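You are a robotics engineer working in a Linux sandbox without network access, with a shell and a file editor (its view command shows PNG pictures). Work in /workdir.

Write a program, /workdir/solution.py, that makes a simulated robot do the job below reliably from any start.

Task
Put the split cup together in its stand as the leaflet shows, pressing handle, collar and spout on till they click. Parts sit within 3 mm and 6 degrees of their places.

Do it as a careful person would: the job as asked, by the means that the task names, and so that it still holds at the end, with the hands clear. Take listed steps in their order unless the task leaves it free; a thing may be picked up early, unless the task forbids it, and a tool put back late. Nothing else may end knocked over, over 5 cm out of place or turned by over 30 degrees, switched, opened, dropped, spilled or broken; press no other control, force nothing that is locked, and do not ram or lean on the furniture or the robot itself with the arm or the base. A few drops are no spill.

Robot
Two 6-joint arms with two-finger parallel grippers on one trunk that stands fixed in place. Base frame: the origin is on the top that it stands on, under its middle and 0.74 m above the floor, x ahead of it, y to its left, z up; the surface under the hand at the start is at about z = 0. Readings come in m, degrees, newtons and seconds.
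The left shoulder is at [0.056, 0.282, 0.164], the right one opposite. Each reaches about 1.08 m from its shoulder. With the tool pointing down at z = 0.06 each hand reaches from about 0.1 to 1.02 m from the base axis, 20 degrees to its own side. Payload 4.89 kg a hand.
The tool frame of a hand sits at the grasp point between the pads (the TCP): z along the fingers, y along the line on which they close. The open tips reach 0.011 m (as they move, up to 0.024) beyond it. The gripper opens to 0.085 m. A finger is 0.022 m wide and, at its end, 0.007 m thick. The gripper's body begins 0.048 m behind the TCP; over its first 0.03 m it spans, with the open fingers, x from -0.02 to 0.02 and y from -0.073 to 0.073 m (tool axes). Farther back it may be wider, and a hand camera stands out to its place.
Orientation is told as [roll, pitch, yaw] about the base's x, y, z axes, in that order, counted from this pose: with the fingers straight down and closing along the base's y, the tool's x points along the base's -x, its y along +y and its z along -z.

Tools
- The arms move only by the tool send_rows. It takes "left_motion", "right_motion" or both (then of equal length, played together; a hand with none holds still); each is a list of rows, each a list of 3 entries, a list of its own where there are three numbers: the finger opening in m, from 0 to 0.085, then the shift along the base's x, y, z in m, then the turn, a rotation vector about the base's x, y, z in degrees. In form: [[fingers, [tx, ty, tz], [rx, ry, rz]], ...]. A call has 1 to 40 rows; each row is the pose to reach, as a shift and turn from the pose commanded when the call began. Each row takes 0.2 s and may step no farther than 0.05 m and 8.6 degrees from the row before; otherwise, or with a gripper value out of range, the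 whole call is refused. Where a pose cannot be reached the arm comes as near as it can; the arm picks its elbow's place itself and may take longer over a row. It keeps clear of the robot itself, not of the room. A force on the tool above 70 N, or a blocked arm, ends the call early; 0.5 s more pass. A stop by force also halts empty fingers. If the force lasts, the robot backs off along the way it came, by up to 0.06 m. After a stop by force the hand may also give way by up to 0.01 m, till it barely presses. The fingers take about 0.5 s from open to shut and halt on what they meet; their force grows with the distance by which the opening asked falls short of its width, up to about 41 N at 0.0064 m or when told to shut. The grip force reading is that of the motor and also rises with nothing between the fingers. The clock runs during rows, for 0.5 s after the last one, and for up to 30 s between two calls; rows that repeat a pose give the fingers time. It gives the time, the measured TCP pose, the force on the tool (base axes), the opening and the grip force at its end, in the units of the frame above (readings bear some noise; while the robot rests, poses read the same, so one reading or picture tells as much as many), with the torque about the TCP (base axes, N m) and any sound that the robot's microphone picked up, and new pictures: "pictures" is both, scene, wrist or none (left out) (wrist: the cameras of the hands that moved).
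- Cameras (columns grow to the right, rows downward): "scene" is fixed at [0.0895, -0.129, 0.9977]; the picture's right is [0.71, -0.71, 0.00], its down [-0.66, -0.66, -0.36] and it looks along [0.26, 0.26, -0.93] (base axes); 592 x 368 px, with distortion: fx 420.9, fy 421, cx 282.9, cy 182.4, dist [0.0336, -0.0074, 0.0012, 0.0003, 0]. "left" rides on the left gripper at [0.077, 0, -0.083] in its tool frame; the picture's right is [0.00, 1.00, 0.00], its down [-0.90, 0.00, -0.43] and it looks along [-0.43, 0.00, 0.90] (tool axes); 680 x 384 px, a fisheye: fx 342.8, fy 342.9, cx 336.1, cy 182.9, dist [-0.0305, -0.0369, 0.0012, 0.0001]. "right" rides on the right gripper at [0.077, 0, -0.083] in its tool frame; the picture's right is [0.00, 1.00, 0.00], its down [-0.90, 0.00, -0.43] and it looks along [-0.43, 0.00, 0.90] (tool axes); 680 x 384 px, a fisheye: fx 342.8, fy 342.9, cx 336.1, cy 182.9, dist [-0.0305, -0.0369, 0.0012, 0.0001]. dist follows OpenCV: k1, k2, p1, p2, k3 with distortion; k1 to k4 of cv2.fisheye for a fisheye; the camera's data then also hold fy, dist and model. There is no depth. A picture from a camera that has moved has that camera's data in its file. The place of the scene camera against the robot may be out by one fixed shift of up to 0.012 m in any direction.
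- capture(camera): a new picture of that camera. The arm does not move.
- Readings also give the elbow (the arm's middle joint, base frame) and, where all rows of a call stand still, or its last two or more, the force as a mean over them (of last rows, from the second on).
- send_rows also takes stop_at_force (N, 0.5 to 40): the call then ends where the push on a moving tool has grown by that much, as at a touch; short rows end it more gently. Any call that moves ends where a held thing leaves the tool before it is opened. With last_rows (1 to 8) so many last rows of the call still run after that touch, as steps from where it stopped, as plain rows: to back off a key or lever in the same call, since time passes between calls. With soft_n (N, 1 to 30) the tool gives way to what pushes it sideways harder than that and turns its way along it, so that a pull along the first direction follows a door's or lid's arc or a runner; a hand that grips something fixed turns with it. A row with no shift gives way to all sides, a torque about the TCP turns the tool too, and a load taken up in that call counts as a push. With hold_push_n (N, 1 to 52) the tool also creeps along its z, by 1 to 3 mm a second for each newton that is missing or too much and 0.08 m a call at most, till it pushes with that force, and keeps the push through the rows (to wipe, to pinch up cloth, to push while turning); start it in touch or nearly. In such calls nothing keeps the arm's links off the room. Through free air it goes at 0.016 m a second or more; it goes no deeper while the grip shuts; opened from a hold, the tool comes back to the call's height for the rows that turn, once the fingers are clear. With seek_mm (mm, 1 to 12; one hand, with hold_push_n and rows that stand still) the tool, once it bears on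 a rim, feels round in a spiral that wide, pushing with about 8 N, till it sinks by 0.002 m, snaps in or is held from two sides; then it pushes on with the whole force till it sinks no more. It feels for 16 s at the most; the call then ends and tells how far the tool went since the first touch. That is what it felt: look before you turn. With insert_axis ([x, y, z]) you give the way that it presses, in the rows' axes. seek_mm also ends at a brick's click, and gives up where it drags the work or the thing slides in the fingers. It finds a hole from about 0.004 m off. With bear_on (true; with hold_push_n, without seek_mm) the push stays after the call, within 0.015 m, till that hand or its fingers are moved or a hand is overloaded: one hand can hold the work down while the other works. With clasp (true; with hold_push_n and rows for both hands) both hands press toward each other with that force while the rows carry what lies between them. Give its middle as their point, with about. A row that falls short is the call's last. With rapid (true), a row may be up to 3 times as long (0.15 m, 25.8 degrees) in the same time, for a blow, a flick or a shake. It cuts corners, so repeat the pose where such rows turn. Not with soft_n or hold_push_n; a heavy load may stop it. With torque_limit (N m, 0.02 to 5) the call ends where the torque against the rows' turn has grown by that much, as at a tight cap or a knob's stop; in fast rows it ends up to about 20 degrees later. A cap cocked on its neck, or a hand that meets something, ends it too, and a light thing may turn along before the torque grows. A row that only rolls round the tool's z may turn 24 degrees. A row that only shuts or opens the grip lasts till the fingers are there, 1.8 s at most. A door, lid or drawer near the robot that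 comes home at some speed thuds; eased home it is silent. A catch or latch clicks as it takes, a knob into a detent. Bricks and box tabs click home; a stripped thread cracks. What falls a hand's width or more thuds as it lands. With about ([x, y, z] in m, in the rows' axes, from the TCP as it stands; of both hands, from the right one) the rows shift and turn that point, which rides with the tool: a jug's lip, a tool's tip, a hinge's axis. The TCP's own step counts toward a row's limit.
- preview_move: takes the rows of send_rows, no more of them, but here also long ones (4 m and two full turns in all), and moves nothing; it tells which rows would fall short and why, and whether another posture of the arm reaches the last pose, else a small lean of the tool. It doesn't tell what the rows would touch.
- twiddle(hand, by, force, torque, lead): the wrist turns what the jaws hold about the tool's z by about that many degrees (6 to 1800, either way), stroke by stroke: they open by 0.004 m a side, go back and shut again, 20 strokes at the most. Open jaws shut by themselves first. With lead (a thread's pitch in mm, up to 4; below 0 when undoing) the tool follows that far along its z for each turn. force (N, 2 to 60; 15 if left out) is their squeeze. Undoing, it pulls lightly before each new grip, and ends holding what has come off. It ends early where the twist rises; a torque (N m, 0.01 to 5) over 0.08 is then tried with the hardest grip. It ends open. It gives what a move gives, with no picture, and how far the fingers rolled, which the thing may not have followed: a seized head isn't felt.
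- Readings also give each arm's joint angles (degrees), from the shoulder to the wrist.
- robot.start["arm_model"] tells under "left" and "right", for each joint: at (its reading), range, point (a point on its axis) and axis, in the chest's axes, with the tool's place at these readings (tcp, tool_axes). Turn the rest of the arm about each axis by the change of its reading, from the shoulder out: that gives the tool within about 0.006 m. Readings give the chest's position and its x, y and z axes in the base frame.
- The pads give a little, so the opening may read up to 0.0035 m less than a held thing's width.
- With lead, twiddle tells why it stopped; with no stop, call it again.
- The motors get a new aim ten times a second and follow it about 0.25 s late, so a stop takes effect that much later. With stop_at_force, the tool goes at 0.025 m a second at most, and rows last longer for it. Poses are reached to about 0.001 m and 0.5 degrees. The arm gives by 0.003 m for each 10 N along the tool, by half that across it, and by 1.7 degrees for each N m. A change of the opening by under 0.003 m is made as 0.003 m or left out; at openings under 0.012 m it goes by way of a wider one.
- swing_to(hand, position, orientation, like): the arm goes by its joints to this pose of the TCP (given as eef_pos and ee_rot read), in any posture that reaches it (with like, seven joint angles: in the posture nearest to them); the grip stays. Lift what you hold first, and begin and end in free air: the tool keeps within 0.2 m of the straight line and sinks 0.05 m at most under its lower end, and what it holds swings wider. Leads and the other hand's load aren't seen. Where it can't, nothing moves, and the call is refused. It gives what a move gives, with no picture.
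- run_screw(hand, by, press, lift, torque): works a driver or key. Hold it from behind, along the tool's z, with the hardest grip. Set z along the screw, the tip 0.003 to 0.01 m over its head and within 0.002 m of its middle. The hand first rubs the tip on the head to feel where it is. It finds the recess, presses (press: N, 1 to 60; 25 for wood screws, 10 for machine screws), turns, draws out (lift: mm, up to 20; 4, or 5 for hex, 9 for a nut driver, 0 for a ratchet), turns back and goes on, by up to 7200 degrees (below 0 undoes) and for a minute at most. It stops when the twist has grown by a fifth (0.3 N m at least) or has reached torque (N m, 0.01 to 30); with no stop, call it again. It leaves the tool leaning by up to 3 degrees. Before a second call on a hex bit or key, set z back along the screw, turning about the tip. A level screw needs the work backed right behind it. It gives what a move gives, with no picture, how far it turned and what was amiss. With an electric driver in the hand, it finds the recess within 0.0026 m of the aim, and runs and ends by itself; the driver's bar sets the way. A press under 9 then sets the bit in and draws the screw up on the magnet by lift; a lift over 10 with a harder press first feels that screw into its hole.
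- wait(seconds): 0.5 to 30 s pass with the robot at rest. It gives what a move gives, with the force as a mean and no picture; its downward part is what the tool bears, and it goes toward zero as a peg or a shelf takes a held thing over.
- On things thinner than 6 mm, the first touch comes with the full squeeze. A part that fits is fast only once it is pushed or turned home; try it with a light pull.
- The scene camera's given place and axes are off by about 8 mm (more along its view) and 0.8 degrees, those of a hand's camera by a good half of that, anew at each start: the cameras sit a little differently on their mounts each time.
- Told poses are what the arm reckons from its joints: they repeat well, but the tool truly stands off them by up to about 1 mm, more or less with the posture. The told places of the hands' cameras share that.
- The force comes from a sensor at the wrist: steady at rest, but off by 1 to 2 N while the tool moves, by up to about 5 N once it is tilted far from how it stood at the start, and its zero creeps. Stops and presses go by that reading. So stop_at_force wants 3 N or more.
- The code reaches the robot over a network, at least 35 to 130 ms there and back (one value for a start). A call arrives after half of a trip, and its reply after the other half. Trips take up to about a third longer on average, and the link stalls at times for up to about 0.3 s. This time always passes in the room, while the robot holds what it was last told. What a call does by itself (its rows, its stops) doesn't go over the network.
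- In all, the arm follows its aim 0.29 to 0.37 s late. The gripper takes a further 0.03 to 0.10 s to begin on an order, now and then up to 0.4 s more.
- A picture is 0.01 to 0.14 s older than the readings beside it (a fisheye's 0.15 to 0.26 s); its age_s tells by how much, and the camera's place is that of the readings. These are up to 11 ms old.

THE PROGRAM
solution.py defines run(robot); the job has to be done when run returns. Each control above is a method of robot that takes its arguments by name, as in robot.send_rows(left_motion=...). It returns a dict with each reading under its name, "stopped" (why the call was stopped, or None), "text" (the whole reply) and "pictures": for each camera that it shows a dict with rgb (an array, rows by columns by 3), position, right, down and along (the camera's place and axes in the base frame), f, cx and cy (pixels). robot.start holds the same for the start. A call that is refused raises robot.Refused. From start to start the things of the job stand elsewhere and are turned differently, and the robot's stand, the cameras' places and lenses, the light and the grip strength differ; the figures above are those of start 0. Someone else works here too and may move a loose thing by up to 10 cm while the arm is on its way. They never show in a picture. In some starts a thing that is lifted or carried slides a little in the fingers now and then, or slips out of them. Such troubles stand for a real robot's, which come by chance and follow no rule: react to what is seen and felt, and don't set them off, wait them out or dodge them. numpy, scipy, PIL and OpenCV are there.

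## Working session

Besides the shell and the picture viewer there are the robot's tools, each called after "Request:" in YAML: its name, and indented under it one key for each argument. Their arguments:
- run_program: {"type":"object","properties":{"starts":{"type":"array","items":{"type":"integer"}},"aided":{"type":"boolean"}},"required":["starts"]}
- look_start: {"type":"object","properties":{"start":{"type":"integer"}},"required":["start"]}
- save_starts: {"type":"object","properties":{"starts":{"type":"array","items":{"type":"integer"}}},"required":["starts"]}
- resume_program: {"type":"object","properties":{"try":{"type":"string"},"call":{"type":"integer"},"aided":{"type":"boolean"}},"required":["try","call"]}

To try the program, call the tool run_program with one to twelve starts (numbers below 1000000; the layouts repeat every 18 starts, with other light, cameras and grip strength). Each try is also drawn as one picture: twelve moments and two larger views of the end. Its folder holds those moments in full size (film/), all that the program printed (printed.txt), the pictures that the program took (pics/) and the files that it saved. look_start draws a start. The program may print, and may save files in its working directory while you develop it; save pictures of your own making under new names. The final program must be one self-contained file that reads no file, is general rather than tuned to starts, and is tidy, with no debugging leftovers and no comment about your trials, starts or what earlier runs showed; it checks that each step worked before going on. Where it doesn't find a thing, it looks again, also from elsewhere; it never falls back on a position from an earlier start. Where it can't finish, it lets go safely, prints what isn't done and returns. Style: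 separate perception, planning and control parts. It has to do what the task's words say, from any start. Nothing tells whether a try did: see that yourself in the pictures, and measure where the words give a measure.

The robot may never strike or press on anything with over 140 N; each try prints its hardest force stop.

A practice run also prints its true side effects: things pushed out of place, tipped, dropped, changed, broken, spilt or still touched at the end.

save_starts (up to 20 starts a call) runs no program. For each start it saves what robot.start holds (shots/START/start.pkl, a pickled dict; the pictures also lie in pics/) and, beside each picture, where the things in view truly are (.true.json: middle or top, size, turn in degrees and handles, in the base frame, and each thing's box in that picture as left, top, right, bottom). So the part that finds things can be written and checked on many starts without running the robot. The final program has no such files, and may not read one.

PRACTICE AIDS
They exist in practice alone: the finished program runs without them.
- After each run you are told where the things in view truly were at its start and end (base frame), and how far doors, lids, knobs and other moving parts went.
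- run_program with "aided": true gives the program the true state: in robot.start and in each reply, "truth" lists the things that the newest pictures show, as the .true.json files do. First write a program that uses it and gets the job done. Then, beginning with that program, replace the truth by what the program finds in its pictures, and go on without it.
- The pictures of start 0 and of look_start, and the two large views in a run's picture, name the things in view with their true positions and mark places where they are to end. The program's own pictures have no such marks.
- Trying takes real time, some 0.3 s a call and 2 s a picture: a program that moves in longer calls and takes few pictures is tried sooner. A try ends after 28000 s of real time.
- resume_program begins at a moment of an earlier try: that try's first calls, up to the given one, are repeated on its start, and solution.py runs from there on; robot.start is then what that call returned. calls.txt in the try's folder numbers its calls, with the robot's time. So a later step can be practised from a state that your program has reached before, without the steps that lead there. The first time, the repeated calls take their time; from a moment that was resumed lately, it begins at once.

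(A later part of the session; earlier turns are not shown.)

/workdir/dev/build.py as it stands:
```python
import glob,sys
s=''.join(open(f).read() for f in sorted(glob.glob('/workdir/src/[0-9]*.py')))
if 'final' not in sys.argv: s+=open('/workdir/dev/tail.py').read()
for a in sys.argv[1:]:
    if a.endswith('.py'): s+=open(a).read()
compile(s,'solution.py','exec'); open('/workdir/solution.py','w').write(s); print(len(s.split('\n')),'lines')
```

```bash
cd /workdir && cat src/70_control.py; cat src/80_job.py | head -200
```

```text
# ======================================================================================
# Control: turning poses into rows, and reading the robot
# ======================================================================================

class Mishap(Exception):
    """A move went wrong in a way that a new look and a new plan may mend."""


class NoWay(Mishap):
    """A move was not begun, as no clear way was found for it."""


class Stuck(Exception):
    """The job can't be carried further."""


class Driver:
    """Sends the moves. It listens for a click, and keeps an estimate of each hand's commanded pose, its aim."""
    STEP, TURN = 35 * MM, 6.5

    def __init__(self, robot):
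        self.robot, self.reading = robot, robot.start
        self.opening = {hand: min(self.gap(hand), WIDE) for hand in HANDS}
        self.aim = {hand: self.tool(hand) for hand in HANDS}
        self.gripping, self.clicked, self.blocked_at = set(), False, {hand: [] for hand in HANDS}
        chest = pose_of(robot.start["chest position"], np.transpose(robot.start["chest axes"]))
        self.arms = {hand: Arm(robot.start["arm_model"][hand], chest) for hand in HANDS}

    def tool(self, hand):
        axes = Rotation.from_euler("xyz", self.reading[hand + "_ee_rot"], degrees=True).as_matrix()
        return pose_of(self.reading[hand + "_eef_pos"], axes * [-1, 1, -1])

    def joints(self, hand):
        return np.array(self.reading[hand + "_joint angles"])[self.arms[hand].real]

    def gap(self, hand):
        return self.reading[hand + "_finger_gap"]

    def holds(self, hand):
        return hand in self.gripping and self.gap(hand) > 1.2 * MM

    def note(self, reading):
        self.reading = reading
        heard = [line for line in reading["text"].splitlines() if line.startswith("heard")]
        self.clicked |= any("snap" in line or "click" in line for line in heard)

    def send(self, hand, poses, **options):
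        """One call with a row for each pose. Returns why it was stopped, or None."""
        aim = self.aim[hand]
        rows = [[self.opening[hand], (pose[:3, 3] - aim[:3, 3]).tolist(),
                 Rotation.from_matrix(pose[:3, :3] @ aim[:3, :3].T).as_rotvec(degrees=True).tolist()] for pose in poses]
        try:
            self.note(self.robot.send_rows(**{hand + "_motion": rows}, **options))
        except self.robot.Refused as refusal:
            raise Mishap(f"a move was refused: {refusal}") from None
        distance, angle = apart(self.tool(hand), poses[-1])
        followed = not self.reading["stopped"] and distance < 2 * MM and angle < 1.5
        self.aim[hand] = between(poses[-1], self.tool(hand), 0.35 if followed else 1)
        return self.reading["stopped"]

    def rows_along(self, hand, path, step):
        """Poses for the rows of a move along the path, which starts and ends gently."""
        path = [self.aim[hand], *path]
        lengths = np.cumsum([0] + [max(np.divide(apart(a, b), (step, self.TURN))) + 1e-6 for a, b in zip(path, path[1:])])
        count = int(lengths[-1]) + 3
        speeds = np.minimum(np.minimum(np.arange(1, count + 1), np.arange(count, 0, -1)), 2.5)
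        speeds = np.r_[speeds[:count // 2], np.full(max(0, int(np.ceil(lengths[-1] - speeds.sum() / 2.5))), 2.5),
                       speeds[count // 2:]]
        marks = np.interp(np.cumsum(speeds) * lengths[-1] / speeds.sum(), lengths, np.arange(len(path)))
        return [between(path[int(m)], path[min(int(m) + 1, len(path) - 1)], m % 1) for m in marks]

    def follow(self, hand, path, step=STEP, **options):
        """Moves along the path in as few calls as the limits allow. Returns why it was stopped, or None."""
        rows = self.rows_along(hand, path, step)
        while rows:
            count = len(list(itertools.takewhile(lambda pose: apart(self.aim[hand], pose)[1] < 120, rows[:38])))
            stopped = self.send(hand, rows[:count] + 2 * [rows[count - 1]], **options)
            if hand in self.gripping and not self.holds(hand):
                raise Mishap("the part slipped out of the fingers")
            if stopped:
                return stopped
            distance, angle = apart(self.tool(hand), rows[count - 1])
            if distance > 10 * MM or angle > 4:
                return "the arm fell short"
            rows = rows[count:]
        return None

    def move(self, hand, path, step=STEP):
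        """Moves along a path that should be free. If it runs into something, it comes a little way back."""
        way = [self.aim[hand], *path]
        stopped = self.follow(hand, path, step) if path else None
        if stopped and "blocked" in stopped:
            self.blocked_at[hand].append(self.joints(hand))
            reached = int(np.argmin([np.divide(apart(pose, self.tool(hand)), (step, self.TURN)).sum() for pose in way]))
            self.follow(hand, way[max(reached - 4, 0):max(reached, 1)][::-1], 10 * MM)
        if stopped:
            raise Mishap(f"the {hand} arm did not get through ({stopped})")

    def back_off(self, hand, distance=STANDOFF):
        """Draws the empty hand back along its fingers; the robot may stop once as they come free."""
        goal = backed_off(self.aim[hand], distance)
        if self.follow(hand, [goal], 10 * MM):
            self.move(hand, [goal], 10 * MM)

    def trim(self, hand, tool, point):
        """Creeps on till the point, which rides with the tool, reads as where this tool pose puts it."""
        self.move(hand, [tool], 4 * MM)
        for _ in range(4):
            error = carry(tool, point) - carry(self.tool(hand), point)
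            if np.hypot(*error[:2]) < 0.25 * MM:
                return
            self.send(hand, 2 * [moved(self.aim[hand], 0.7 * error * [1, 1, 0])])

    def feel(self, hand, way, force, step=5 * MM):
        """Shifts the tool slowly by this vector. Returns whether it met something first."""
        stopped = self.follow(hand, [moved(self.aim[hand], way)], step, stop_at_force=force)
        if stopped and not any(word in stopped for word in ("force", "blocked")):
            raise Mishap(stopped)
        return bool(stopped)

    def fingers(self, hand, opening):
        self.opening[hand] = float(opening)
        self.gripping.discard(hand)
        self.send(hand, 3 * [self.aim[hand]])

    def grip(self, hand):
        self.fingers(hand, 0)
        self.gripping.add(hand)

    def push(self, hand, force):
        """Presses along the fingers with the force for a few seconds."""
        self.send(hand, 15 * [self.aim[hand]], hold_push_n=force)

    def seek(self, hand):
        """Feels round for the way down with what the hand holds. Returns how far it sank."""
        before = self.tool(hand)[2, 3]
        self.send(hand, 3 * [self.aim[hand]], hold_push_n=8, seek_mm=3, insert_axis=[0, 0, -1])
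        return before - self.tool(hand)[2, 3]

    def rest(self):
        self.note(self.robot.wait(seconds=0.5))

    def pictures(self, hands):
        """Lets the arms come to rest, then takes these hands' pictures."""
        self.rest()
        return [np.asarray(self.robot.capture(camera=hand)["pictures"][hand]["rgb"]) for hand in hands]


# ======================================================================================
# The job
# ======================================================================================

NUDGES = [np.zeros(3)] + [reach * MM * radial(angle + 45 * ring) for ring, reach in enumerate((0.9, 1.6))
                          for angle in (90, 270, 0, 180)]
ATTEMPTS = 10


class Job:
    def __init__(self, robot):
        self.driver, self.scene = Driver(robot), Scene()
        self.cameras = {hand: Camera(robot.start["pictures"][hand], hand, self.driver.tool(hand)) for hand in HANDS}
        self.planner = Planner(self.driver, self.scene, self.cameras)
        self.to_do, self.unheard = list(LEAFLET), []
        self.grasp = self.taken_from = None
        self.just_fell, self.vain_looks = False, 0

    # ---- getting about ----

    def park(self, *hands):
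        """Takes those of the hands that are empty out of the way, as far as they can get there."""
        for hand in hands + hands[:-1]:
            if not self.scene.load(hand):
                with contextlib.suppress(Mishap):
                    self.driver.move(hand, self.planner.route(hand, self.planner.refuges[hand][0]) or [])

    def travel(self, hand, *postures):
        """Takes the arm to the first posture, with the other arm out of the way of all of them."""
        legs = None if any(joints is None for joints in postures) else self.planner.trip(hand, *postures)
        if legs is None:
            raise NoWay(f"there is no clear way for the {hand} arm")
        for mover, route in legs:
            self.driver.move(mover, route)

    def travel_to(self, hand, *tools):
        self.travel(hand, *map(self.driver.arms[hand].solve, tools))

    # ---- looking ----

    def look(self, *hands, balance=False):
        pictures = self.driver.pictures(hands)
        tools, gaps = ({hand: read(hand) for hand in HANDS} for read in (self.driver.tool, self.driver.gap))
        for hand, rgb in zip(hands, pictures) if balance else ():
            self.cameras[hand].balance(rgb)
        return [View(self.cameras[hand], rgb, tools, gaps) for hand, rgb in zip(hands, pictures)]

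    def open_wide(self, hand):
        if self.driver.opening[hand] < WIDE:
            self.driver.fingers(hand, WIDE)

    def look_from(self, hand, target, azimuth, slant, distance, **options):
        """A list with the picture from there, or an empty one if the hand can't get there."""
        try:
            self.travel(hand, self.planner.lookout(hand, target, azimuth, slant, distance))
        except Mishap:
            return []
        self.open_wide(hand)
        return self.look(hand, **options)

    def look_over(self, place):
        """Pictures of a place from above and from two sides, about at right angles."""
        views, azimuths = [], []
        for slant, distance in ((0, 0.36), (35, 0.3), (35, 0.3)):
            for hand, azimuth in self.planner.bearings(place):
                if all(50 < abs(wrap(azimuth - earlier)) < 130 for earlier in azimuths):
                    seen = self.look_from(hand, place, azimuth, slant, distance)
                    if seen:
                        views, azimuths = views + seen, [azimuth] * (slant > 0)
                        break
        return views

    def watch(self, hand, tools, shape, pose):
        """Brings the hand's camera to where it sees a part that the other hand works on."""
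        postures = self.planner.watching(hand, tools, self.driver.gap(OTHER[hand]), shape, pose)
        for joints in postures[3 * self.vain_looks:] + postures[:3 * self.vain_looks]:
            route = self.planner.route(hand, joints)
            if route is not None:
                self.driver.move(hand, route)
                return self.open_wide(hand)

    def survey(self):
        """Finds the stand, calibrates both cameras on it, and finds the parts."""
        sides = ((1, "left"), (-1, "right"))
        for x, y in ((0.31, 0.22), (0.36, 0.08), (0.45, 0.3), (0.22, 0.1)):
            views = [view for side, hand in sides
                     for view in self.look_from(hand, np.array([x, side * y, 0]), 0, 0, 0.42, balance=True)]
            found = [search("stand", [view], [], self.scene.inside) for view in views]
            stand = max(filter(None, found), key=lambda body: body.support, default=None)
            if stand is not None:
                break
        else:
            raise Stuck("the stand is not to be seen")
        self.scene.anchor(stand)
        for side, hand in sides:
            for azimuth, slant, distance in ((90, 20, 0.3), (160, -5, 0.3), (45, 42, 0.27)):
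                tries = (self.look_from(hand, stand.middle + side * 0.04 * Y, side * (swing - azimuth), slant, distance)
                         for swing in (0, -15, 15, -30, 30))
                views += next(filter(None, tries), [])
            self.park(hand)
        calibrate(views, stand, self.scene.inside)
        self.scene.anchor(stand)
        for kind in KIT:
            self.scene.find(kind, views)

    def locate(self, step):
        """The loose part for this step. If none is known, looks where it last was, then over the board and round it."""
        scene, spot = self.scene, self.scene.last_seen * [1, 1, 0]
        grid = carry(scene.stand.pose, [(x, y, 0) for y in (0, -0.2, 0.12) for x in (-0.22, 0.22, 0, -0.4, 0.4)])
        places = [spot, *sorted(grid, key=lambda place: np.linalg.norm(place - spot))]
        hints = [raised(self.seats(step)[0], height) for height in np.arange(0, step.entry + MM, 7 * MM)]
        while not any(part.kind == step.kind for part in scene.loose):
            if not places:
                raise Stuck(f"no {step.kind} is to be seen")
            self.park(*HANDS)
            scene.find(step.kind, self.look_over(places.pop(0)), mislaid=True, hints=hints)
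        return next(part for part in scene.loose if part.kind == step.kind)

    # ---- taking hold ----

    def seats(self, step):
        return [self.scene.mate(step.mate).pose @ seat for seat in step.seats]

    def held_pose(self):
        return self.driver.tool(self.scene.held.hand) @ self.scene.held.pose

    def close_on(self, part, hand, grasp):
        """Goes in from the standoff and grips the part."""
        driver, tool = self.driver, part.pose @ grasp.pose
        driver.move(hand, [backed_off(tool, 40 * MM), backed_off(tool, 28 * MM)], 10 * MM)
        met = driver.feel(hand, (tool - driver.aim[hand])[:3, 3], 8)
        if not met or apart(driver.tool(hand), tool)[0] < 2.5 * MM:
            driver.grip(hand)
            if driver.holds(hand) and -4.5 * MM < driver.gap(hand) - grasp.width < 3 * MM:
                return
            driver.fingers(hand, grasp.opening)
        driver.back_off(hand)
        raise Mishap(f"the fingers did not get hold of the {part.kind}")

    def reach_for(self, part, ways):
        """Takes a hand to the standoff of the first of these grasps that it can get to. A tried grasp is less liked."""
        for hand, grasp in ways:
            self.planner.spurned[hand, grasp] += 0.5
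            self.driver.opening[hand] = grasp.opening
            with contextlib.suppress(NoWay):
                self.travel_to(hand, backed_off(part.pose @ grasp.pose), part.pose @ grasp.pose)
                return hand, grasp
        raise NoWay(f"there is no way to take the {part.kind}")

    def pick(self, step, part):
        """Grips the part and lifts it."""
        driver, scene = self.driver, self.scene
        try:
            hand, grasp = self.reach_for(part, self.planner.ways_to_pick(part, step, self.seats(step)))
            if not scene.track(part, *self.look(hand)):
                raise Mishap(f"the {part.kind} is not seen where it was")
            self.close_on(part, hand, grasp)
        finally:
            scene.forget(part, part.middle)
        self.planner.spurned.clear()
        scene.held, self.grasp, self.taken_from = Body(part.kind, inverse(grasp.pose), hand), grasp, part.pose
        driver.clicked = False
        if driver.feel(hand, LIFT * Z, 35):
            self.let_go()
            raise Mishap(f"the {part.kind} does not come free")

    def gauge_held(self, mate=None, afresh=False):
        """Measures how the part lies in the fingers. If that is far from what was planned for, the plan is void."""
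        scene, views = self.scene, self.look(*HANDS)
        held, before = scene.held, scene.held.pose
        if not self.driver.holds(held.hand):
            raise Mishap("the part slipped out of the fingers")
        if not (scene.gauge_held(views, mate, afresh) or not afresh and scene.gauge_held(views, mate, True)):
            held.pose, self.vain_looks = before, (self.vain_looks + 1) % 3
            if not self.vain_looks:
                self.put_back()
            raise Mishap(f"the {held.kind} can't be made out in the hand")
        self.grasp, self.vain_looks = replace(self.grasp, pose=inverse(held.pose)), 0
        if apart(before, held.pose)[1] > 10:
            raise Mishap(f"the {held.kind} has turned in the fingers")

    def hand_over(self, step):
        """Passes the held part to the other hand, which takes it by where it can be fitted."""
        driver, scene = self.driver, self.scene
        giver, taker, kind = scene.held.hand, OTHER[scene.held.hand], scene.held.kind
        for plan in itertools.islice(self.planner.handovers(giver, self.grasp, step, self.seats(step), scene.bodies()), 4):
            with contextlib.suppress(NoWay):
                self.travel_to(giver, plan.pose @ self.grasp.pose)
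                self.reach_for(Body(kind, self.held_pose()), [(taker, plan.grasp)])
                break
        else:
            self.put_back()
            raise Mishap(f"there is no way to pass the {kind} to the other hand")
        self.gauge_held(afresh=True)
        part = Body(kind, self.held_pose())
        scene.track(part, *self.look(taker))
        self.close_on(part, taker, plan.grasp)
        scene.held = Body(kind, inverse(plan.grasp.pose), taker)
```

```bash
cd /workdir && cat src/80_job.py | tail -n +201; cat dev/tail.py; cat dev/emu2.sh
```

```text
        driver.fingers(giver, self.grasp.opening)
        self.grasp = plan.grasp
        driver.back_off(giver)
        self.park(giver)

    def let_go(self):
        """Opens the fingers and draws back."""
        held = self.scene.held
        self.scene.forget(held, carry(self.held_pose(), held.shape.middle))
        self.driver.fingers(held.hand, self.grasp.opening)
        self.driver.back_off(held.hand)

    def put_back(self):
        """Sets the held part down where it was taken from or, if it can't get there, on a free spot."""
        held, bodies = self.scene.held, self.scene.bodies()
        for pose in (self.taken_from, *self.planner.free_spots(held.kind, self.held_pose())):
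            if self.planner.can_grasp(held.hand, self.grasp, pose, bodies):
                with contextlib.suppress(NoWay):
                    self.travel_to(held.hand, raised(pose @ self.grasp.pose, LIFT), pose @ self.grasp.pose)
                    break
        self.driver.feel(held.hand, -self.driver.tool(held.hand)[2, 3] * Z, 4)
        self.scene.fallen.add(held.kind)
        self.let_go()

    # ---- fitting ----

    def line_up(self, step, seat, nudge, afresh):
        """Brings the held part in line with its seat, just over what takes it. Returns the seat as now seen."""
        driver, held = self.driver, self.scene.held
        for _ in range(4):
            self.gauge_held(self.scene.mate(step.mate), afresh)
            pose, afresh = self.held_pose(), False
            seat = nearest_seat(step, self.seats(step), pose)
            distance, angle = apart(raised(seat, step.entry + HOVER), pose)
            if distance < 1.5 * MM and angle < 1:
                break
            approach = [raised(seat, step.entry + HOVER + rise) @ inverse(held.pose) for rise in (3 * MM, 0)]
            driver.move(held.hand, approach, 5 * MM)
        ready = raised(seat @ pose_of(nudge), step.entry + 3 * MM) @ inverse(held.pose)
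        driver.trim(held.hand, ready, carry(inverse(ready), raised(seat, step.entry)[:3, 3]))
        return seat

    def lower(self, step, seat):
        """Feels the held part down, and round about where it catches. Returns whether it got in."""
        driver, hand = self.driver, self.scene.held.hand

        def height():
            return off_seat(step, seat, self.held_pose())[0]

        if not driver.feel(hand, -min(10 * MM, height() - step.let_go) * Z, 6, 1.5 * MM):
            driver.feel(hand, -(height() - step.let_go + 2 * MM * (not step.let_go)) * Z, 6, 3 * MM)
        sinking = not step.let_go
        while sinking and height() > step.deep_enough:
            sinking = driver.seek(hand) > 1.5 * MM
        return height() <= step.deep_enough and driver.holds(hand)

    def insert(self, step, seat):
        """Puts the held part into its seat, trying round about if it catches on the way in."""
        driver, held, hover = self.driver, self.scene.held, step.entry + HOVER
        over, inside = (raised(seat, height) @ inverse(held.pose) for height in (hover + 9 * MM, step.let_go))
        self.travel_to(held.hand, over, inside)
        self.watch(OTHER[held.hand], [over, inside, backed_off(over)], held.shape, raised(seat, hover))
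        for k, nudge in enumerate(NUDGES):
            seat = self.line_up(step, seat, nudge, afresh=k == 0)
            if self.lower(step, seat):
                return
            height = off_seat(step, seat, self.held_pose())[0]
            driver.move(held.hand, [raised(driver.aim[held.hand], hover - height)], 5 * MM)
        raise Mishap(f"the {held.kind} does not go in")

    def press(self, part, forces):
        """Pushes the part down with the fingertips, harder each time, till it clicks."""
        driver, pose = self.driver, raised(part.seat, max(0, (part.pose - part.seat)[2, 3]))
        choice = self.planner.choose_press(part, pose)
        if choice is None:
            return
        hand, press = choice
        tool, driver.opening[hand] = pose @ press.pose, press.opening
        self.travel_to(hand, backed_off(tool, 30 * MM), tool)
        driver.move(hand, [backed_off(tool, 15 * MM)], 10 * MM)
        if driver.feel(hand, (part.seat @ press.pose - driver.aim[hand])[:3, 3] - 3 * MM * Z, 5, 2 * MM):
            for force in forces:
                if not driver.clicked:
                    driver.push(hand, force)
        driver.back_off(hand)

    def settle(self, step, part):
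        """Sees to it that a part that lies in or over its seat goes right home."""
        driver, scene = self.driver, self.scene
        heights = np.arange(0, (part.pose - part.seat)[2, 3] + 3 * MM, 7 * MM)
        for _ in range(3):
            if step.clicks and not driver.clicked:
                self.press(part, (20, 35, 50))
            seen = scene.gauge_placed(part, self.look(*HANDS), heights)
            seen = seen or scene.gauge_placed(part, self.look_over(part.middle), heights)
            home = seen and is_in(step, [part.seat], part.pose, 2.5 * MM)
            if step.clicks and driver.clicked:
                part.pose = part.pose if home else part.seat
                return
            if not seen or home and not step.clicks:
                break
            if not step.clicks:
                self.press(part, (10,))
        if not home:
            raise Mishap(f"the {step.kind} does not go home")
        self.unheard += [step.kind] * step.clicks

    def bring_in(self, step):
        """Brings the held part into its seat, by way of the other hand if need be, and lets go. Returns its pose."""
        scene = self.scene
        for _ in range(2):
            seats = self.planner.seats_for(scene.held.hand, self.grasp, step, self.seats(step), self.held_pose())
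            for seat in itertools.islice(seats, 3):
                with contextlib.suppress(NoWay):
                    self.insert(step, seat)
                    pose = self.held_pose()
                    self.let_go()
                    return pose
            self.hand_over(step)
        raise Mishap(f"there is no way to bring the {step.kind} to its place")

    def fit_part(self, step):
        """Carries the step on from where it stands."""
        scene = self.scene
        if scene.held is None:
            part, just_fell, self.just_fell = self.locate(step), self.just_fell, False
            if just_fell and is_in(step, self.seats(step), part.pose, step.deep_enough):
                scene.forget(part, part.middle)
            else:
                self.pick(step, part)
        pose = self.bring_in(step) if scene.held else part.pose
        seat = self.seats(step)[0]
        part = Body(step.kind, raised(seat, max(0, off_seat(step, seat, pose)[0])))
        part.seat = seat
        scene.fitted.append(part)
        try:
            self.settle(step, part)
        except Mishap:
            scene.forget(part, part.middle)
            raise

    def take_stock(self):
        """After a mishap: notes a part that has fallen, and takes the empty hands out of the way."""
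        held = self.scene.held
        self.driver.rest()
        if held and not self.driver.holds(held.hand):
            self.scene.forget(held, carry(self.held_pose(), held.shape.middle))
            self.scene.fallen.add(held.kind)
            self.just_fell = True
            self.driver.fingers(held.hand, self.grasp.opening)
        self.park(*HANDS)

    def work(self):
        self.survey()
        while self.to_do:
            for _ in range(ATTEMPTS):
                try:
                    self.fit_part(self.to_do[0])
                    break
                except Mishap as mishap:
                    print(f"Trying again, as {mishap}.")
                    self.take_stock()
            else:
                raise Stuck(f"the {self.to_do[0].kind} could not be fitted")
            self.to_do.pop(0)

    def finish(self):
        """Lets go safely and takes the hands clear."""
        with contextlib.suppress(Mishap):
            self.take_stock()
            if self.scene.held:
                self.put_back()
        self.park(*HANDS)


def run(robot):
    job = Job(robot)
    try:
        job.work()
    except (Mishap, Stuck) as trouble:
        print(f"Stopped, as {trouble}.")
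    job.finish()
    if job.unheard:
        print("In place, but not heard to click: " + ", ".join(job.unheard))
    print("Not fitted: " + ", ".join(step.kind for step in job.to_do) if job.to_do else "The cup is put together.")


# ---------------- development logging (not part of the final program) ----------------
import pickle as _pk, time as _tm, traceback as _tb
np.set_printoptions(precision=2, suppress=True, linewidth=170)
_LOG = []
_REC = []
def _say(*a):
    _LOG.append(' '.join(str(x) for x in a))
def _fmt(p):
    return f"[{p[0,3]*1e3:.1f} {p[1,3]*1e3:.1f} {p[2,3]*1e3:.1f}] rpy {np.round(Rotation.from_matrix(p[:3,:3]).as_euler('xyz',degrees=True),1)}"
_TRUE = {'cup': 'split cup', 'handle': 'cup handle', 'collar': 'cup collar', 'spout': 'cup spout', 'lid': 'dust lid', 'stand': 'cup stand'}
class _Spy:
    def __init__(s, r):
        s.r = r; s.n = 0; s.truth = []
    def __getattr__(s, k):
        v = getattr(s.r, k)
        if k in ('start', 'Refused'): return v
        def call(**kw):
            out = v(**kw); s.n += 1
            if out.get('truth'): s.truth = out['truth']
            if k == 'send_rows':
                h = 'left' if 'left_motion' in kw else 'right'; rows = kw[h + '_motion']
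                known = ('time_s', 'left', 'right', 'chest', 'stopped')
                extra = [l for l in out['text'].split('\n') if l and not l.startswith(('time_s', 'left_', 'right_', 'chest', 'left joints', 'right joints'))]
                _say(f"  #{s.n} t={out['time_s']} {h[0]} n={len(rows)} g={rows[-1][0]*1e3:.0f} d={np.round(np.array(rows[-1][1])*1e3,1)} r={np.linalg.norm(rows[-1][2]):.0f}",
                     {a: b for a, b in kw.items() if 'motion' not in a} or '', '->', np.round(np.array(out[h + '_eef_pos']) * 1e3, 1), 'F', out[h + '_ft_force'],
                     f"gap {out[h+'_finger_gap']*1e3:.1f}/{out[h+'_grasp_force']}", ' | '.join(extra).replace('the force on the tool changed by as much as was asked', 'TOUCH').split('; the commanded')[0] + ''.join(' HEARD' + l[5:] for l in extra[1:] if l.startswith('heard')))
            elif k == 'wait':
                extra = [l for l in out['text'].split('\n') if l and not l.startswith(('time_s', 'left_', 'right_', 'chest', 'left joints', 'right joints'))]
                if extra: _say(f'  #{s.n} wait', extra)
            return out
        return call
def _terr(kind, pose):
    c = [t for t in _SPY.truth if t['name'] == _TRUE.get(kind, kind)]
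    if not c or kind == 'stand': return ''
    m = carry(pose, SHAPES[kind].middle); t = min(c, key=lambda t: np.linalg.norm(t['centre'] - m))
    return 'vs truth %s tilt %s' % (np.round((m - t['centre']) / MM, 1), t['tilt'])
def _wrap(cls, name, after=None, before=None):
    f = getattr(cls, name)
    def g(self, *a, **k):
        if before: before(self, *a, **k)
        t0 = _tm.process_time(); r = f(self, *a, **k)
        if after: after(self, r, _tm.process_time() - t0, *a, **k)
        return r
    setattr(cls, name, g)
def _state(b): return (b.kind, b.pose.copy(), b.hand)
_vinit = View.__init__
def _vi(self, camera, rgb, tools, gaps):
    _vinit(self, camera, rgb, tools, gaps); self.n = len([r for r in _REC if r[0] == 'view'])
    _REC.append(('view', dict(n=self.n, call=_SPY.n, hand=camera.hand, jpg=cv2.imencode('.png', np.asarray(rgb, np.uint8))[1], tools=tools, gaps=gaps, truth=_SPY.truth)))
View.__init__ = _vi
def _snap(name):
    def before(sc, *a, **k):
        def enc(x):
            if isinstance(x, View): return ('V', x.n)
            if isinstance(x, Body): return ('B', _state(x), [v.n for v in x.views])
            if isinstance(x, (list, tuple)): return [enc(y) for y in x]
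            return x if isinstance(x, (str, float, int, np.ndarray, type(None))) else None
        _REC.append((name, dict(args=enc(a), stand=sc.stand and _state(sc.stand), loose=[_state(b) for b in sc.loose], fitted=[_state(b) for b in sc.fitted],
                                held=sc.held and _state(sc.held), mounts={h: c.pose.copy() for h, c in _JOB.cameras.items()}, gains={h: c.gain for h, c in _JOB.cameras.items()})))
    return before
def _b(b, pose=None): return f"{b.kind} {_fmt(b.pose)} sup {b.support:.2f} ev {b.evidence} {_terr(b.kind, b.pose if pose is None else pose)}"
_wrap(Scene, 'find', lambda s, r, t, kind, v, **k: _say(f'FIND v{[x.n for x in v]} {t:.1f}s', kind, [_b(b) for b in s.loose if not b.__dict__.get('said') and not b.__dict__.update(said=1)]), _snap('find'))
_wrap(Scene, 'track', lambda s, r, t, p, v: _say(f'TRACK v{v.n}', r, _b(p)), _snap('track'))
_wrap(Scene, 'gauge_held', lambda s, r, t, v, *a: _say(f'HELD v{[x.n for x in v]}', r, _b(s.held, v[0].tools[s.held.hand] @ s.held.pose), 'at', _fmt(v[0].tools[s.held.hand] @ s.held.pose), 'mate', a and a[0] and _fmt(a[0].pose) + ' %.2f' % a[0].support, f'{t:.1f}s'), _snap('gauge_held'))
_wrap(Scene, 'gauge_placed', lambda s, r, t, p, v, *a: _say(f'PLACED v{[x.n for x in v]}', r, _b(p)), _snap('gauge_placed'))
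_wrap(Scene, 'anchor', lambda s, r, t, st: _say('STAND', _b(st), {h: pose_twist(inverse(c.prior) @ c.pose) / np.repeat([DEG, MM], 3) for h, c in _JOB.cameras.items() if c.prior is not None}))
_wrap(Job, 'reach_for', lambda s, r, t, p, *a: _say(f'PLAN {p.kind} {t:.1f}s', r and (r[0], 'grasp', _fmt(r[1].pose), 'w', round(r[1].width*1e3,1), 'lean %.0f' % lean_of(p.pose @ r[1].pose))), lambda s, p, *a: _snap('plan')(s.scene, p))
_wrap(Job, 'insert', None, lambda s, step, seat: _say('SEAT', _fmt(seat) + ' lean %.0f' % lean_of(seat @ s.grasp.pose)))
_wrap(Job, 'lower', lambda s, r, t, step, seat: _say('LOWER', step.kind, r, 'height %.1f' % ((s.held_pose() - seat)[2, 3] * 1e3)))
_wrap(Job, 'hand_over', None, lambda s, *a: _say('HANDOVER'))
_wrap(Planner, 'watching', lambda s, r, t, *a: _say(f'WATCH {t:.1f}s', len(r), r[:1]))
_wrap(Planner, 'route', lambda s, r, t, *a: (r is None and t > 0.1 or t > 2.5) and _say(f'ROUTE {t:.1f}s', r is not None, a, 'from', s.driver.joints(a[0])))
_jinit = Job.__init__
def _ji(self, robot):
    global _JOB
    _JOB = self; _jinit(self, robot)
Job.__init__ = _ji
_minit = Mishap.__init__
Mishap.__init__ = lambda self, *a: (_minit(self, *a), _say('MISHAP', *a))[0]
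_run = run
def run(robot):
    global _SPY
    _SPY = _Spy(robot)
    _REC.append(('start', {k: v for k, v in robot.start.items()}))
    try:
        _run(_SPY)
    except Exception:
        _say(_tb.format_exc()); print(_tb.format_exc()[-700:])
    finally:
        open('log.txt', 'w').write('\n'.join(_LOG) + '\n'); _pk.dump(_REC, open('rec.pkl', 'wb'))
#!/bin/bash
# dev/emu2.sh MODE first last
m=$(( ($2+$3)/2 )); cd /workdir
OMP_NUM_THREADS=1 python3 dev/emu.py $1 $2 $m > /tmp/a.txt 2>&1 & OMP_NUM_THREADS=1 python3 dev/emu.py $1 $m $3 > /tmp/b.txt 2>&1; wait; cat /tmp/a.txt /tmp/b.txt | cut -c1-${W:-330}
```

```bash
cd /workdir && cat dev/emu.py; cat dev/w.py; cat dev/lib.py; cat dev/s.sh
```

```text
# kinematic emulator: python3 dev/emu.py MODE first last   (MODE: plain | move | drop[:kind])
exec(open('/workdir/dev/lib.py').read())
import time,sys,io,traceback
from scipy.spatial import Delaunay
def layout(n):
    st=pickle.load(open(f'shots/{n}/start.pkl','rb')); T={}
    for f in glob.glob(f'shots/{n}/**/*.true.json',recursive=True):
        j=json.load(open(f)); j=j if isinstance(j,list) else j.get('things',j)
        for t in j: T[t['name']+(str(t['centre']) if 'divider' in t['name'] else '')]=t
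    for d in (f'runs/014_start{n+36}',):
        if os.path.exists(d):
            T={}; rec=pickle.load(open(d+'/rec.pkl','rb'))
            for k,r in rec[:9]:
                for t in r.get('truth',[]): T[t['name']]=t
    if 'cup stand' not in T and 'split cup board' in T: T['cup stand']={'name':'cup stand','centre':np.array(T['split cup board']['centre'])-[.03,0,0]}
    return st,T
@functools.lru_cache(None)
def stable(kind):
    sh=SHAPES[kind]; com=sh.flesh.mean(0) if kind!='cup' else np.array([2e-3,0,.036]); H=ConvexHull(sh.corners); eq=np.round(H.equations,5); out=[]
    for e in np.unique(eq,axis=0):
        pts=sh.corners[np.abs(sh.corners@e[:3]+e[3])<2e-5]; R=Rotation.align_vectors([-Z],[unit(e[:3])])[0].as_matrix()
        try:
            if Delaunay((pts@R.T)[:,:2]).find_simplex((R@com)[:2])>=0:
                h=-(com@e[:3]+e[3]); 
                if 'divider' in kind and h>.01: continue
                out.append((pose_of(axes=R),ConvexHull((pts@R.T)[:,:2]).volume**.5/h))
        except Exception: pass
    return out
class Refused(Exception): pass
class Fake:
    Refused=Refused
    def __init__(s,st):
        s.start=st; s.r={k:v for k,v in st.items() if k!='pictures'}; s.r['text']=''; s.r['stopped']=None; s.J=None; s.calls=0; s.notes=[]
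    def bind(s,J):
        s.J=J; s.q={h:J.driver.joints(h) for h in HANDS}; s.cmd={h:J.driver.tool(h) for h in HANDS}
    def wait(s,**k): s.r=dict(s.r,text='',stopped=None); return s.r
    def send_rows(s,**k):
        h='left' if 'left_motion' in k else 'right'; rows=k[h+'_motion']; arm=s.J.driver.arms[h]; r=dict(s.r,text='',stopped=None); s.calls+=1
        if not 1<=len(rows)<=40: raise Refused('count')
        base=prev=s.cmd[h]
        for g,t,w in rows:
            p=pose_of(base[:3,3]+t,Rotation.from_rotvec(w,degrees=True).as_matrix()@base[:3,:3]); d,a=apart(prev,p); prev=p
            if d>.05 or a>8.6: s.notes.append('REFUSED'); raise Refused('step')
        for g,t,w in rows:
            p=pose_of(base[:3,3]+t,Rotation.from_rotvec(w,degrees=True).as_matrix()@base[:3,:3]); q=arm.solve(p,s.q[h])
            if q is None: s.notes.append('short:'+sys._getframe(3).f_code.co_name); break
            if 'stop_at_force' in k and t[2]<-.05 and k['stop_at_force']==4 and carry(p@s.J.scene.held.pose,s.J.scene.held.shape.corners)[:,2].min()<.009: r['stopped']='force'; break
            s.q[h]=q; s.cmd[h]=p; s.check(h,q,p,g)
        if 'hold_push_n' in k: r['text']='heard: snap'
        if k.get('stop_at_force')==5: r['stopped']='force'
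        g=rows[-1][0]; p=s.cmd[h]
        if g==0:
            f=sys._getframe(3)
            if f.f_code.co_name=='grip': W.width[h]=f.f_back.f_locals['grasp'].width
            g=W.width.get(h,0)
        else: W.width.pop(h,None)
        if W.drop and s.J.scene.held and s.J.scene.held.kind==W.drop and s.J.scene.held.hand==h and W.rng.random()<.6 and len(rows)>3: W.fall(s.J,h,p); g=0; r['stopped']='the held thing left the tool'
        full=list(r[h+'_joint angles'])
        for i,v in zip(arm.real,s.q[h]): full[i]=v
        r.update({h+'_finger_gap':g,h+'_eef_pos':p[:3,3],h+'_ee_rot':Rotation.from_matrix(p[:3,:3]*[-1,1,-1]).as_euler('xyz',degrees=True),h+'_joint angles':full}); s.r=r; return r
    def check(s,h,q,p,g):
        J=s.J; sc=J.scene; fixed=[b for b in sc.fixtures]; who=[f.name for f in traceback.extract_stack()[-8:-2]]
        if J.planner.link_gaps(h,q,fixed+sc.fitted+W.true).min()<-2*MM: s.notes.append('link:'+'>'.join(w for w in who if w not in('send','follow','move'))[-30:])
        if J.planner.arms_gap(h,q,s.q[OTHER[h]],True)<0:
            a,b=J.driver.arms[h],J.driver.arms[OTHER[h]]; gaps=cdist(a.balls(q),b.balls(s.q[OTHER[h]]))-a.radii[:,None]-b.radii
            if gaps[~((a.link==6)[:,None]&(b.link==6))].min()<0: s.notes.append('arms:'+'>'.join(w for w in who if w not in('send','follow','move'))[-30:])
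        if 'press' not in who and 'let_go' not in who and 'close_on' not in who and g>0:
            c=clearances(hand_bodies(p,g),fixed+sc.fitted+W.true)
            if c.min()<0: s.notes.append('hand:'+(fixed+sc.fitted+W.true)[c.argmin()].kind+':'+'>'.join(w for w in who if w not in('send','follow','move'))[-30:])
class World:
    def __init__(s,n,mode,seed):
        s.rng=np.random.default_rng(seed); s.st,T=layout(n); s.width={}; s.what=''
        s.S=pose_of([*T['cup stand']['centre'][:2],0.023])@turn(Z,-90); s.true=[]; s.fix=[Body(k,s.S) for k in('stand','board','room')]+[Body('mast',np.eye(4))]
        def place(kind,t,rest):
            p=turn(Z,t['yaw'])@rest; p=moved(p,t['centre']-carry(p,SHAPES[kind].middle)); return Body(kind,p)
        for t in T.values():
            kind={v:k for k,v in TRUE.items()}.get(t['name'],t['name'])
            if kind in KIT and 'divider' not in kind: s.true.append(place(kind,t,RESTS[kind][seed%2 if kind=='handle' else 0][0]))
        for kind,(x,y) in zip(KIT[5:],RACKS): s.true.append(Body(kind,s.S@shift(x*MM,y*MM,-.014)))
        for kind in KIT[:5]:
            if not any(b.kind==kind for b in s.true):
                b=Body(kind,s.S@shift(-.3,.105,.018) if kind=='spout' else s.S@shift(0,.14,-.014)) if kind in('spout','lid') else Body(kind,moved(RESTS[kind][0][0],[.25,.3,0]))
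                if kind not in('spout','lid'): s.scatter(b,b.pose,.08,180)
                s.true.append(b)
        kind=mode.partition(':')[2]; s.move=s.drop=None
        if mode.startswith('move'): s.move=kind or s.rng.choice(['cup','handle','collar','lid'])
        if mode.startswith('drop'): s.drop=kind or s.rng.choice(KIT)
    def scatter(s,b,pose,reach,spin,others=()):
        for k in range(400):
            m=carry(pose,b.shape.middle); r=reach*(1+k/100)*s.rng.random()**.5; p=pose_of(m+r*radial(s.rng.uniform(0,360)))@turn(Z,s.rng.uniform(-spin,spin))@pose_of(-m)@pose
            loc=carry(inverse(s.S),carry(p,b.shape.middle)); level=.009 if abs(loc[0])<.45 and -.15<loc[1]<.21 else 0
            p=raised(p,level-carry(p,b.shape.corners)[:,2].min()); t=Body(b.kind,raised(p,1.2*MM)); O=[o for o in s.fix+s.true+list(others) if o is not b]
            arm=min(np.hypot(*(carry(p,b.shape.corners)[:,:2]-[.06,y]).T).min() for y in(.42,-.42))
            if clearances([t],O).min()>1*MM and min(clearances([o],[t]).min() for o in O if o.kind not in('room','mast'))>1*MM and arm>.085: b.pose=p; return
        raise RuntimeError('no place')
    def fall(s,J,h,p):
        kind=s.drop; s.drop=None; s.width.pop(h,None); rests=stable(kind); w=np.array([r[1] for r in rests]); att=turn(Z,s.rng.uniform(0,360))@rests[s.rng.choice(len(w),p=w**.5/(w**.5).sum())][0]
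        b=Body(kind,np.eye(4)); s.scatter(b,centred(b.shape,att,carry(p@J.scene.held.pose,b.shape.middle)),.06,180,J.scene.fitted); s.true.append(b); s.what=f'{kind} fell at {b.middle.round(3)} up {(b.pose[:3,:3].T@Z).round(2)}'
search=lambda kind,*a,**k: Body('stand',W.S)
calibrate=lambda *a: None
Job.look=lambda s,*h,**k:[None for _ in h]
def _find(s,kind,views,**k):
    if len(views)<3: F.notes.append(f'views{len(views)}')
    b=next((b for b in W.true if b.kind==kind and not any(getattr(l,'real',None) is b for l in s.loose)),None)
    if b: n=Body(kind,b.pose); n.real=b; s.loose.append(n)
Scene.find=_find
def _track(s,part,view):
    if part.kind==W.move and hasattr(part,'real'):
        W.move=None; W.scatter(part.real,part.real.pose,.1,45,s.fitted); W.what=f'{part.kind} moved to {part.real.middle.round(3)}'; return False
    return True
Scene.track=_track
Scene.gauge_held=lambda *a:True
def _gp(s,part,*a): part.pose=part.seat; return True
Scene.gauge_placed=_gp
_co=Job.close_on
def close_on(s,part,hand,grasp):
    _co(s,part,hand,grasp)
    if hasattr(part,'real'): W.true.remove(part.real)
Job.close_on=close_on
_pb=Job.put_back
def pb(s):
    k=s.scene.held.kind; F.notes.append('PUTBACK'); lg=s.let_go
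    s.let_go=lambda:(W.true.append(Body(k,s.held_pose())),lg()); _pb(s); del s.let_go
Job.put_back=pb
_ho=Job.hand_over
Job.hand_over=lambda s,st:(F.notes.append('HO-'+st.kind[:3]),_ho(s,st))
def trial(n,mode,seed):
    global W,F,J
    W=World(n,mode,seed); F=Fake(W.st); J=Job(F); F.bind(J); t0=time.time(); buf=io.StringIO(); end='ok'
    with contextlib.redirect_stdout(buf):
        try: J.work()
        except (Mishap,Stuck) as e: end='FAILED '+str(e)
        J.finish()
    tr=Counter(l[17:70] for l in buf.getvalue().splitlines() if 'not seen where' not in l and 'slipped' not in l)
    print(seed,'L%d'%n,end,'%.0fs'%(time.time()-t0),W.what,dict(tr) or '',dict(Counter(F.notes)) or '',flush=True)
if len(sys.argv)>3:
    for seed in range(int(sys.argv[2]),int(sys.argv[3])):
        try: trial(seed%18,sys.argv[1],seed)
        except KeyError as e: print(seed,'skip',e)
import sys; A=sys.argv[1:]; sys.argv=sys.argv[:1]
exec(open('/workdir/dev/emu.py').read()); exec(open('/workdir/dev/why.py').read())
for n in map(int,A[1:]): trial(n%18,A[0],n)
import glob, json, os, pickle, re
_src=''.join(open(f).read() for f in sorted(glob.glob('/workdir/src/[0-8]*.py')))
exec(compile(_src,'sol','exec'))
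np.set_printoptions(precision=4,suppress=True,linewidth=170)
def pic(path):
    c=json.load(open(path.replace('.png','.json'))); c['rgb']=cv2.imread(path)[:,:,::-1].copy(); return c
_a=np.radians(25.5)
CAM=pose_of([0.077,0,-0.083],np.column_stack([[0,1,0],[-np.cos(_a),0,-np.sin(_a)],[-np.sin(_a),0,np.cos(_a)]]))
def rawview(run,n,mount,side='left',gap=0.085):
    p=pic(glob.glob(f'/workdir/runs/{run:03d}_*/pics/{n:03d}_{side}.png')[0])
    told=pose_of(p['position'],np.column_stack([p[k] for k in('right','down','along')]))
    v=View(p,side,mount,{side:told@inverse(CAM)},{side:gap}); v.name=f'{run}/{n}'; return v
def overlay(view,traces,scale=3,pad=25,crop=True,gain=1.0,extra=()):
    im=np.clip(view.rgb[:,:,::-1]*gain,0,255).astype(np.uint8); im=cv2.resize(im,None,fx=scale,fy=scale,interpolation=cv2.INTER_CUBIC); P=[]
    def dot(p,c): cv2.circle(im,tuple(np.round((p+0.5)*scale-0.5).astype(int).tolist()),1,c,-1)
    for e in traces:
        if e.view is not view: continue
        px=view.camera.pixels(e.local()); m=e.misfit(); P.append(px)
        for p,mm,w in zip(px,m,e.weight): dot(p,(0,255,0) if abs(mm)<0.6 and w>0.12 else (0,220,255) if abs(mm)<1.1 and w>0.12 else (0,0,255))
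    for pts in extra:
        for p in view.pixels(pts): dot(p,(255,0,255))
    if crop and P:
        P=np.vstack(P); a=np.maximum((P.min(0)-pad)*scale,0).astype(int); b=((P.max(0)+pad)*scale).astype(int); im=im[a[1]:b[1],a[0]:b[0]].copy()
    cv2.putText(im,getattr(view,'name',''),(3,14),0,0.5,(255,255,0),1)
    return im
def show(ims,width=1800,out='/workdir/dev/sheet.png'):
    rows=[[]]
    for i in ims:
        if rows[-1] and sum(j.shape[1]+3 for j in rows[-1])+i.shape[1]>width: rows.append([])
        rows[-1].append(i)
    R=[]
    for r in rows:
        H=max(i.shape[0] for i in r); R.append(np.hstack([cv2.copyMakeBorder(i,0,H-i.shape[0]+3,0,3,cv2.BORDER_CONSTANT) for i in r]))
    W=max(r.shape[1] for r in R); cv2.imwrite(out,np.vstack([cv2.copyMakeBorder(r,0,0,0,W-r.shape[1],cv2.BORDER_CONSTANT) for r in R]))
def fmt(p):
    return f"[{p[0,3]*1e3:.2f} {p[1,3]*1e3:.2f} {p[2,3]*1e3:.2f}] rpy {np.round(Rotation.from_matrix(p[:3,:3]).as_euler('xyz',degrees=True),2)}"
def fit_dims(make,dims,views,body,bodies,others=(),rounds=3,sig=2.0):
    """make(dims dict)->Shape. Joint fit of dims and free poses by finite differences."""
    from scipy.optimize import least_squares
    keys=list(dims); d0=np.array([dims[k] for k in keys],float); d=d0.copy()
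    for it in range(rounds):
        body.shape=make(dict(zip(keys,d)))
        tr=fit(views,bodies,others,FINE if it==0 else SETTLED)
        if it==0: tr=fit(views,bodies,others,(4,))
        base=body.shape; J=[]
        mine=[e for e in tr if e.body is body]
        r0=np.concatenate([e.misfit() for e in mine]); w=np.concatenate([e.weight for e in mine])
        for k in range(len(keys)):
            dd=d.copy(); dd[k]+=1e-4; s=make(dict(zip(keys,dd)))
            if s.points.shape!=base.points.shape or np.abs(s.points-base.points).max()>1e-5:
                dd[k]-=2e-4; s=make(dict(zip(keys,dd)))
            body.shape=s; J.append((np.concatenate([e.misfit() for e in mine])-r0)/(dd[k]-d[k]))
        body.shape=base; p0=body.pose.copy()
        for k in range(6):
            t=np.zeros(6); t[k]=1e-6; body.pose=p0@twist_pose(t); J.append((np.concatenate([e.misfit() for e in mine])-r0)/1e-6)
        body.pose=p0; J=np.array(J).T
        st=block_diag(np.eye(len(keys))/sig**2,body.stiffness); off=np.r_[d-d0,pose_twist(inverse(body.prior)@body.pose)]; x=np.zeros(J.shape[1])
        for tol in (2,1.2,0.8,0.8):
            ww=w/(1+((r0+J@x)/tol)**2)**2; N=J.T@(J*ww[:,None])+st; x=np.linalg.solve(N,-J.T@(ww*r0)-st@off)
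        d=d+x[:len(keys)]; body.pose=p0@twist_pose(x[len(keys):])
    body.shape=make(dict(zip(keys,d))); tr=fit(views,bodies,others,(2,2)); sd=np.sqrt(np.diag(np.linalg.inv(N)))
    print(body.kind,fmt(body.pose),'support %.2f'%body.support); print('  ',', '.join(f'{k}={v:.2f}({s:.2f})' for k,v,s in zip(keys,d,sd)))
    return tr
def Tool(r,s): return pose_of(r[s+'_eef_pos'],Rotation.from_euler('xyz',r[s+'_ee_rot'],degrees=True).as_matrix()@np.diag([-1,1,-1]))
def logviews(d):
    log=dict(pickle.load(open(d+'/log.pkl','rb'))); st=log['start']; V={}
    cams={s:Camera(st['pictures'][s],s,Tool(st,s)) for s in('left','right')}
    if 'over1' in log: cams['left'].balance(log['over1']['pictures']['left']['rgb']); cams['right'].balance(log['over2']['pictures']['right']['rgb'])
    for k,r in log.items():
        for s,p in r['pictures'].items():
            if s=='scene': continue
            v=View(cams[s],p['rgb'],{h:Tool(r,h) for h in cams},{h:r[h+'_finger_gap'] for h in cams}); v.name=k+s[0]; V[v.name]=v
    return log,cams,V
TRUE={'cup':'split cup','handle':'cup handle','collar':'cup collar','spout':'cup spout','lid':'dust lid','stand':'cup stand'}
def truth_err(b,T):
    c=[t for t in T if t['name']==TRUE.get(b.kind,b.kind)]
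    if not c: return 'no truth'
    t=min(c,key=lambda t:np.linalg.norm(t['centre']-b.middle)); e=(b.middle-t['centre'])/MM
    return '%5.1f %5.1f %5.1f yaw %6.1f tilt %4.1f/%d'%(*e,wrap(heading(b.pose[:3,0])-t['yaw']),angle_between(b.pose[:3,2],Z),t['tilt'])
def load(d):
    """returns rec, cams, views by number"""
    rec=pickle.load(open(d+'/rec.pkl','rb')); st=rec[0][1]
    cams={s:Camera(st['pictures'][s],s,Tool(st,s)) for s in('left','right')}
    last=[r[1] for r in rec if 'mounts' in r[1]]; V={}
    for k,r in rec:
        if k=='view' and not np.any(cams[r['hand']].gain!=1): cams[r['hand']].balance(cv2.imdecode(r['jpg'],1))
    if last:
        for h in cams: cams[h].pose=last[-1]['mounts'][h]; cams[h].gain=last[-1]['gains'][h]
    for k,r in rec:
        if k=='view':
            v=View(cams[r['hand']],cv2.imdecode(r['jpg'],1),r['tools'],r['gaps']); v.name='v%d%s'%(r['n'],r['hand'][0]); v.n=r['n']; v.truth=r['truth']; V[r['n']]=v
    return rec,cams,V
def scene_at(r):
    sc=Scene(); sc.anchor(Body(*r['stand'])); sc.loose=[Body(*b) for b in r['loose']]; sc.fitted=[Body(*b) for b in r['fitted']]; sc.held=r['held'] and Body(*r['held']); return sc
def plain(v,scale=1.0): return overlay(v,[],scale,crop=False)
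def job_at(d,r,rec=None):
    rec=rec or pickle.load(open(d+'/rec.pkl','rb'))
    class R: start=rec[0][1]
    J=Job(R); sc=scene_at(r); J.scene=J.planner.scene=sc; J.cup=next((b for b in sc.fitted if b.kind=='cup'),None)
    for h in J.cameras: J.cameras[h].pose=r['mounts'][h]
    return J
#!/bin/bash
# short digest of a run
for d in "$@"; do echo "== $d"; grep -E "MISHAP|LOWER.*False|HANDOVER|Traceback|TRACK.*False|HELD.*False|PLACED.*False|left the tool|HEARD|heard: [^s]|blocked|reach|above" $d/log.txt | cut -c1-${W:-200}; done
```

```bash
cd /workdir && python3 dev/build.py && (OMP_NUM_THREADS=1 nohup python3 dev/emu.py move 0 36 > /tmp/move.txt 2>&1 &) ; sleep 1; echo started
```

```text
2145 lines
started
```

Request:
run_program:
  starts: [37,40,41]
  aided: true

```text
start 37: the program ran to its end; ended at 754 s after 365 calls; force stops 0; side effects: none; picture: runs/018_start37/film.png
truly, at the start (base frame, m): split cup middle [0.223, 0.222, 0.049], turned -158.0 degrees; long divider middle [0.284, -0.14, 0.047], turned -90.0 degrees; medium divider middle [0.374, -0.14, 0.047], turned -90.0 degrees; medium divider middle [0.464, -0.14, 0.047], turned -90.0 degrees; short divider middle [0.329, -0.27, 0.047], turned -90.0 degrees; short divider middle [0.419, -0.27, 0.047], turned -90.0 degrees; dust lid middle [0.483, 0.06, 0.026], turned -90.0 degrees; cup handle middle [0.22, 0.344, 0.018], turned -79.0 degrees; cup collar middle [0.405, 0.262, 0.017], turned -29.0 degrees; cup spout middle [0.448, 0.37, 0.076], turned -90.0 degrees; split cup leaflet middle [0.652, 0.06, 0.133], turned -90.0 degrees
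truly, at the end (base frame, m): split cup middle [0.344, 0.06, 0.063], turned -90.0 degrees; dust lid middle [0.344, 0.06, 0.12], turned -91.0 degrees; cup handle middle [0.343, -0.017, 0.065], turned -91.0 degrees; cup collar middle [0.344, 0.06, 0.103], turned -30.0 degrees; cup spout middle [0.344, 0.126, 0.094], turned -91.0 degrees; cup stand middle [0.343, 0.06, 0.026], turned -90.0 degrees; split cup board middle [0.373, 0.06, 0.033], turned -90.0 degrees; split cup leaflet middle [0.652, 0.06, 0.133], turned -90.0 degrees
Trying again, as the part slipped out of the fingers.
The cup is put together.

start 40: the program ran to its end; ended at 667 s after 328 calls; force stops 0; side effects: none; picture: runs/018_start40/film.png
truly, at the start (base frame, m): split cup middle [0.199, 0.219, 0.049], turned 171.0 degrees; long divider middle [0.234, -0.14, 0.047], turned -90.0 degrees; medium divider middle [0.324, -0.14, 0.047], turned -90.0 degrees; medium divider middle [0.414, -0.14, 0.047], turned -90.0 degrees; short divider middle [0.279, -0.27, 0.047], turned -90.0 degrees; short divider middle [0.369, -0.27, 0.047], turned -90.0 degrees; dust lid middle [0.433, 0.06, 0.026], turned -90.0 degrees; cup handle middle [0.225, 0.311, 0.018], turned 3.0 degrees; cup collar middle [0.414, 0.266, 0.017], turned -9.0 degrees; cup spout middle [0.398, 0.37, 0.076], turned -90.0 degrees; split cup leaflet middle [0.6, 0.072, 0.133], turned -90.0 degrees
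truly, at the end (base frame, m): split cup middle [0.293, 0.06, 0.063], turned -90.0 degrees; dust lid middle [0.293, 0.059, 0.12], turned -90.0 degrees; cup handle middle [0.294, -0.017, 0.065], turned -89.0 degrees; cup collar middle [0.293, 0.06, 0.103], turned -7.0 degrees; cup spout middle [0.293, 0.126, 0.094], turned -91.0 degrees; split cup leaflet middle [0.6, 0.072, 0.133], turned -90.0 degrees; cup stand middle [0.293, 0.06, 0.026], turned -90.0 degrees; split cup board middle [0.323, 0.06, 0.033], turned -90.0 degrees
The cup is put together.

start 41: the program ran to its end; ended at 727 s after 355 calls; force stops 0; side effects: none; picture: runs/018_start41/film.png
truly, at the start (base frame, m): split cup middle [0.221, 0.234, 0.049], turned -39.0 degrees; long divider middle [0.234, -0.14, 0.047], turned -90.0 degrees; medium divider middle [0.324, -0.14, 0.047], turned -90.0 degrees; medium divider middle [0.414, -0.14, 0.047], turned -90.0 degrees; short divider middle [0.279, -0.27, 0.047], turned -90.0 degrees; short divider middle [0.369, -0.27, 0.047], turned -90.0 degrees; dust lid middle [0.433, 0.06, 0.026], turned -90.0 degrees; cup handle middle [0.209, 0.348, 0.018], turned 12.0 degrees; cup collar middle [0.41, 0.222, 0.017], turned 36.0 degrees; cup spout middle [0.398, 0.37, 0.076], turned -90.0 degrees; split cup leaflet middle [0.598, 0.06, 0.133], turned -90.0 degrees; split cup board middle [0.323, 0.06, 0.033], turned -90.0 degrees; cup stand middle [0.293, 0.06, 0.026], turned -90.0 degrees
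truly, at the end (base frame, m): split cup middle [0.293, 0.059, 0.063], turned -90.0 degrees; dust lid middle [0.293, 0.059, 0.12], turned -90.0 degrees; cup handle middle [0.294, -0.017, 0.065], turned -89.0 degrees; cup collar middle [0.293, 0.059, 0.103], turned 37.0 degrees; cup spout middle [0.293, 0.125, 0.094], turned -90.0 degrees; split cup leaflet middle [0.598, 0.06, 0.133], turned -90.0 degrees; cup stand middle [0.293, 0.06, 0.026], turned -90.0 degrees; split cup board middle [0.323, 0.06, 0.033], turned -90.0 degrees
Trying again, as the fingers did not get hold of the collar.
The cup is put together.
```

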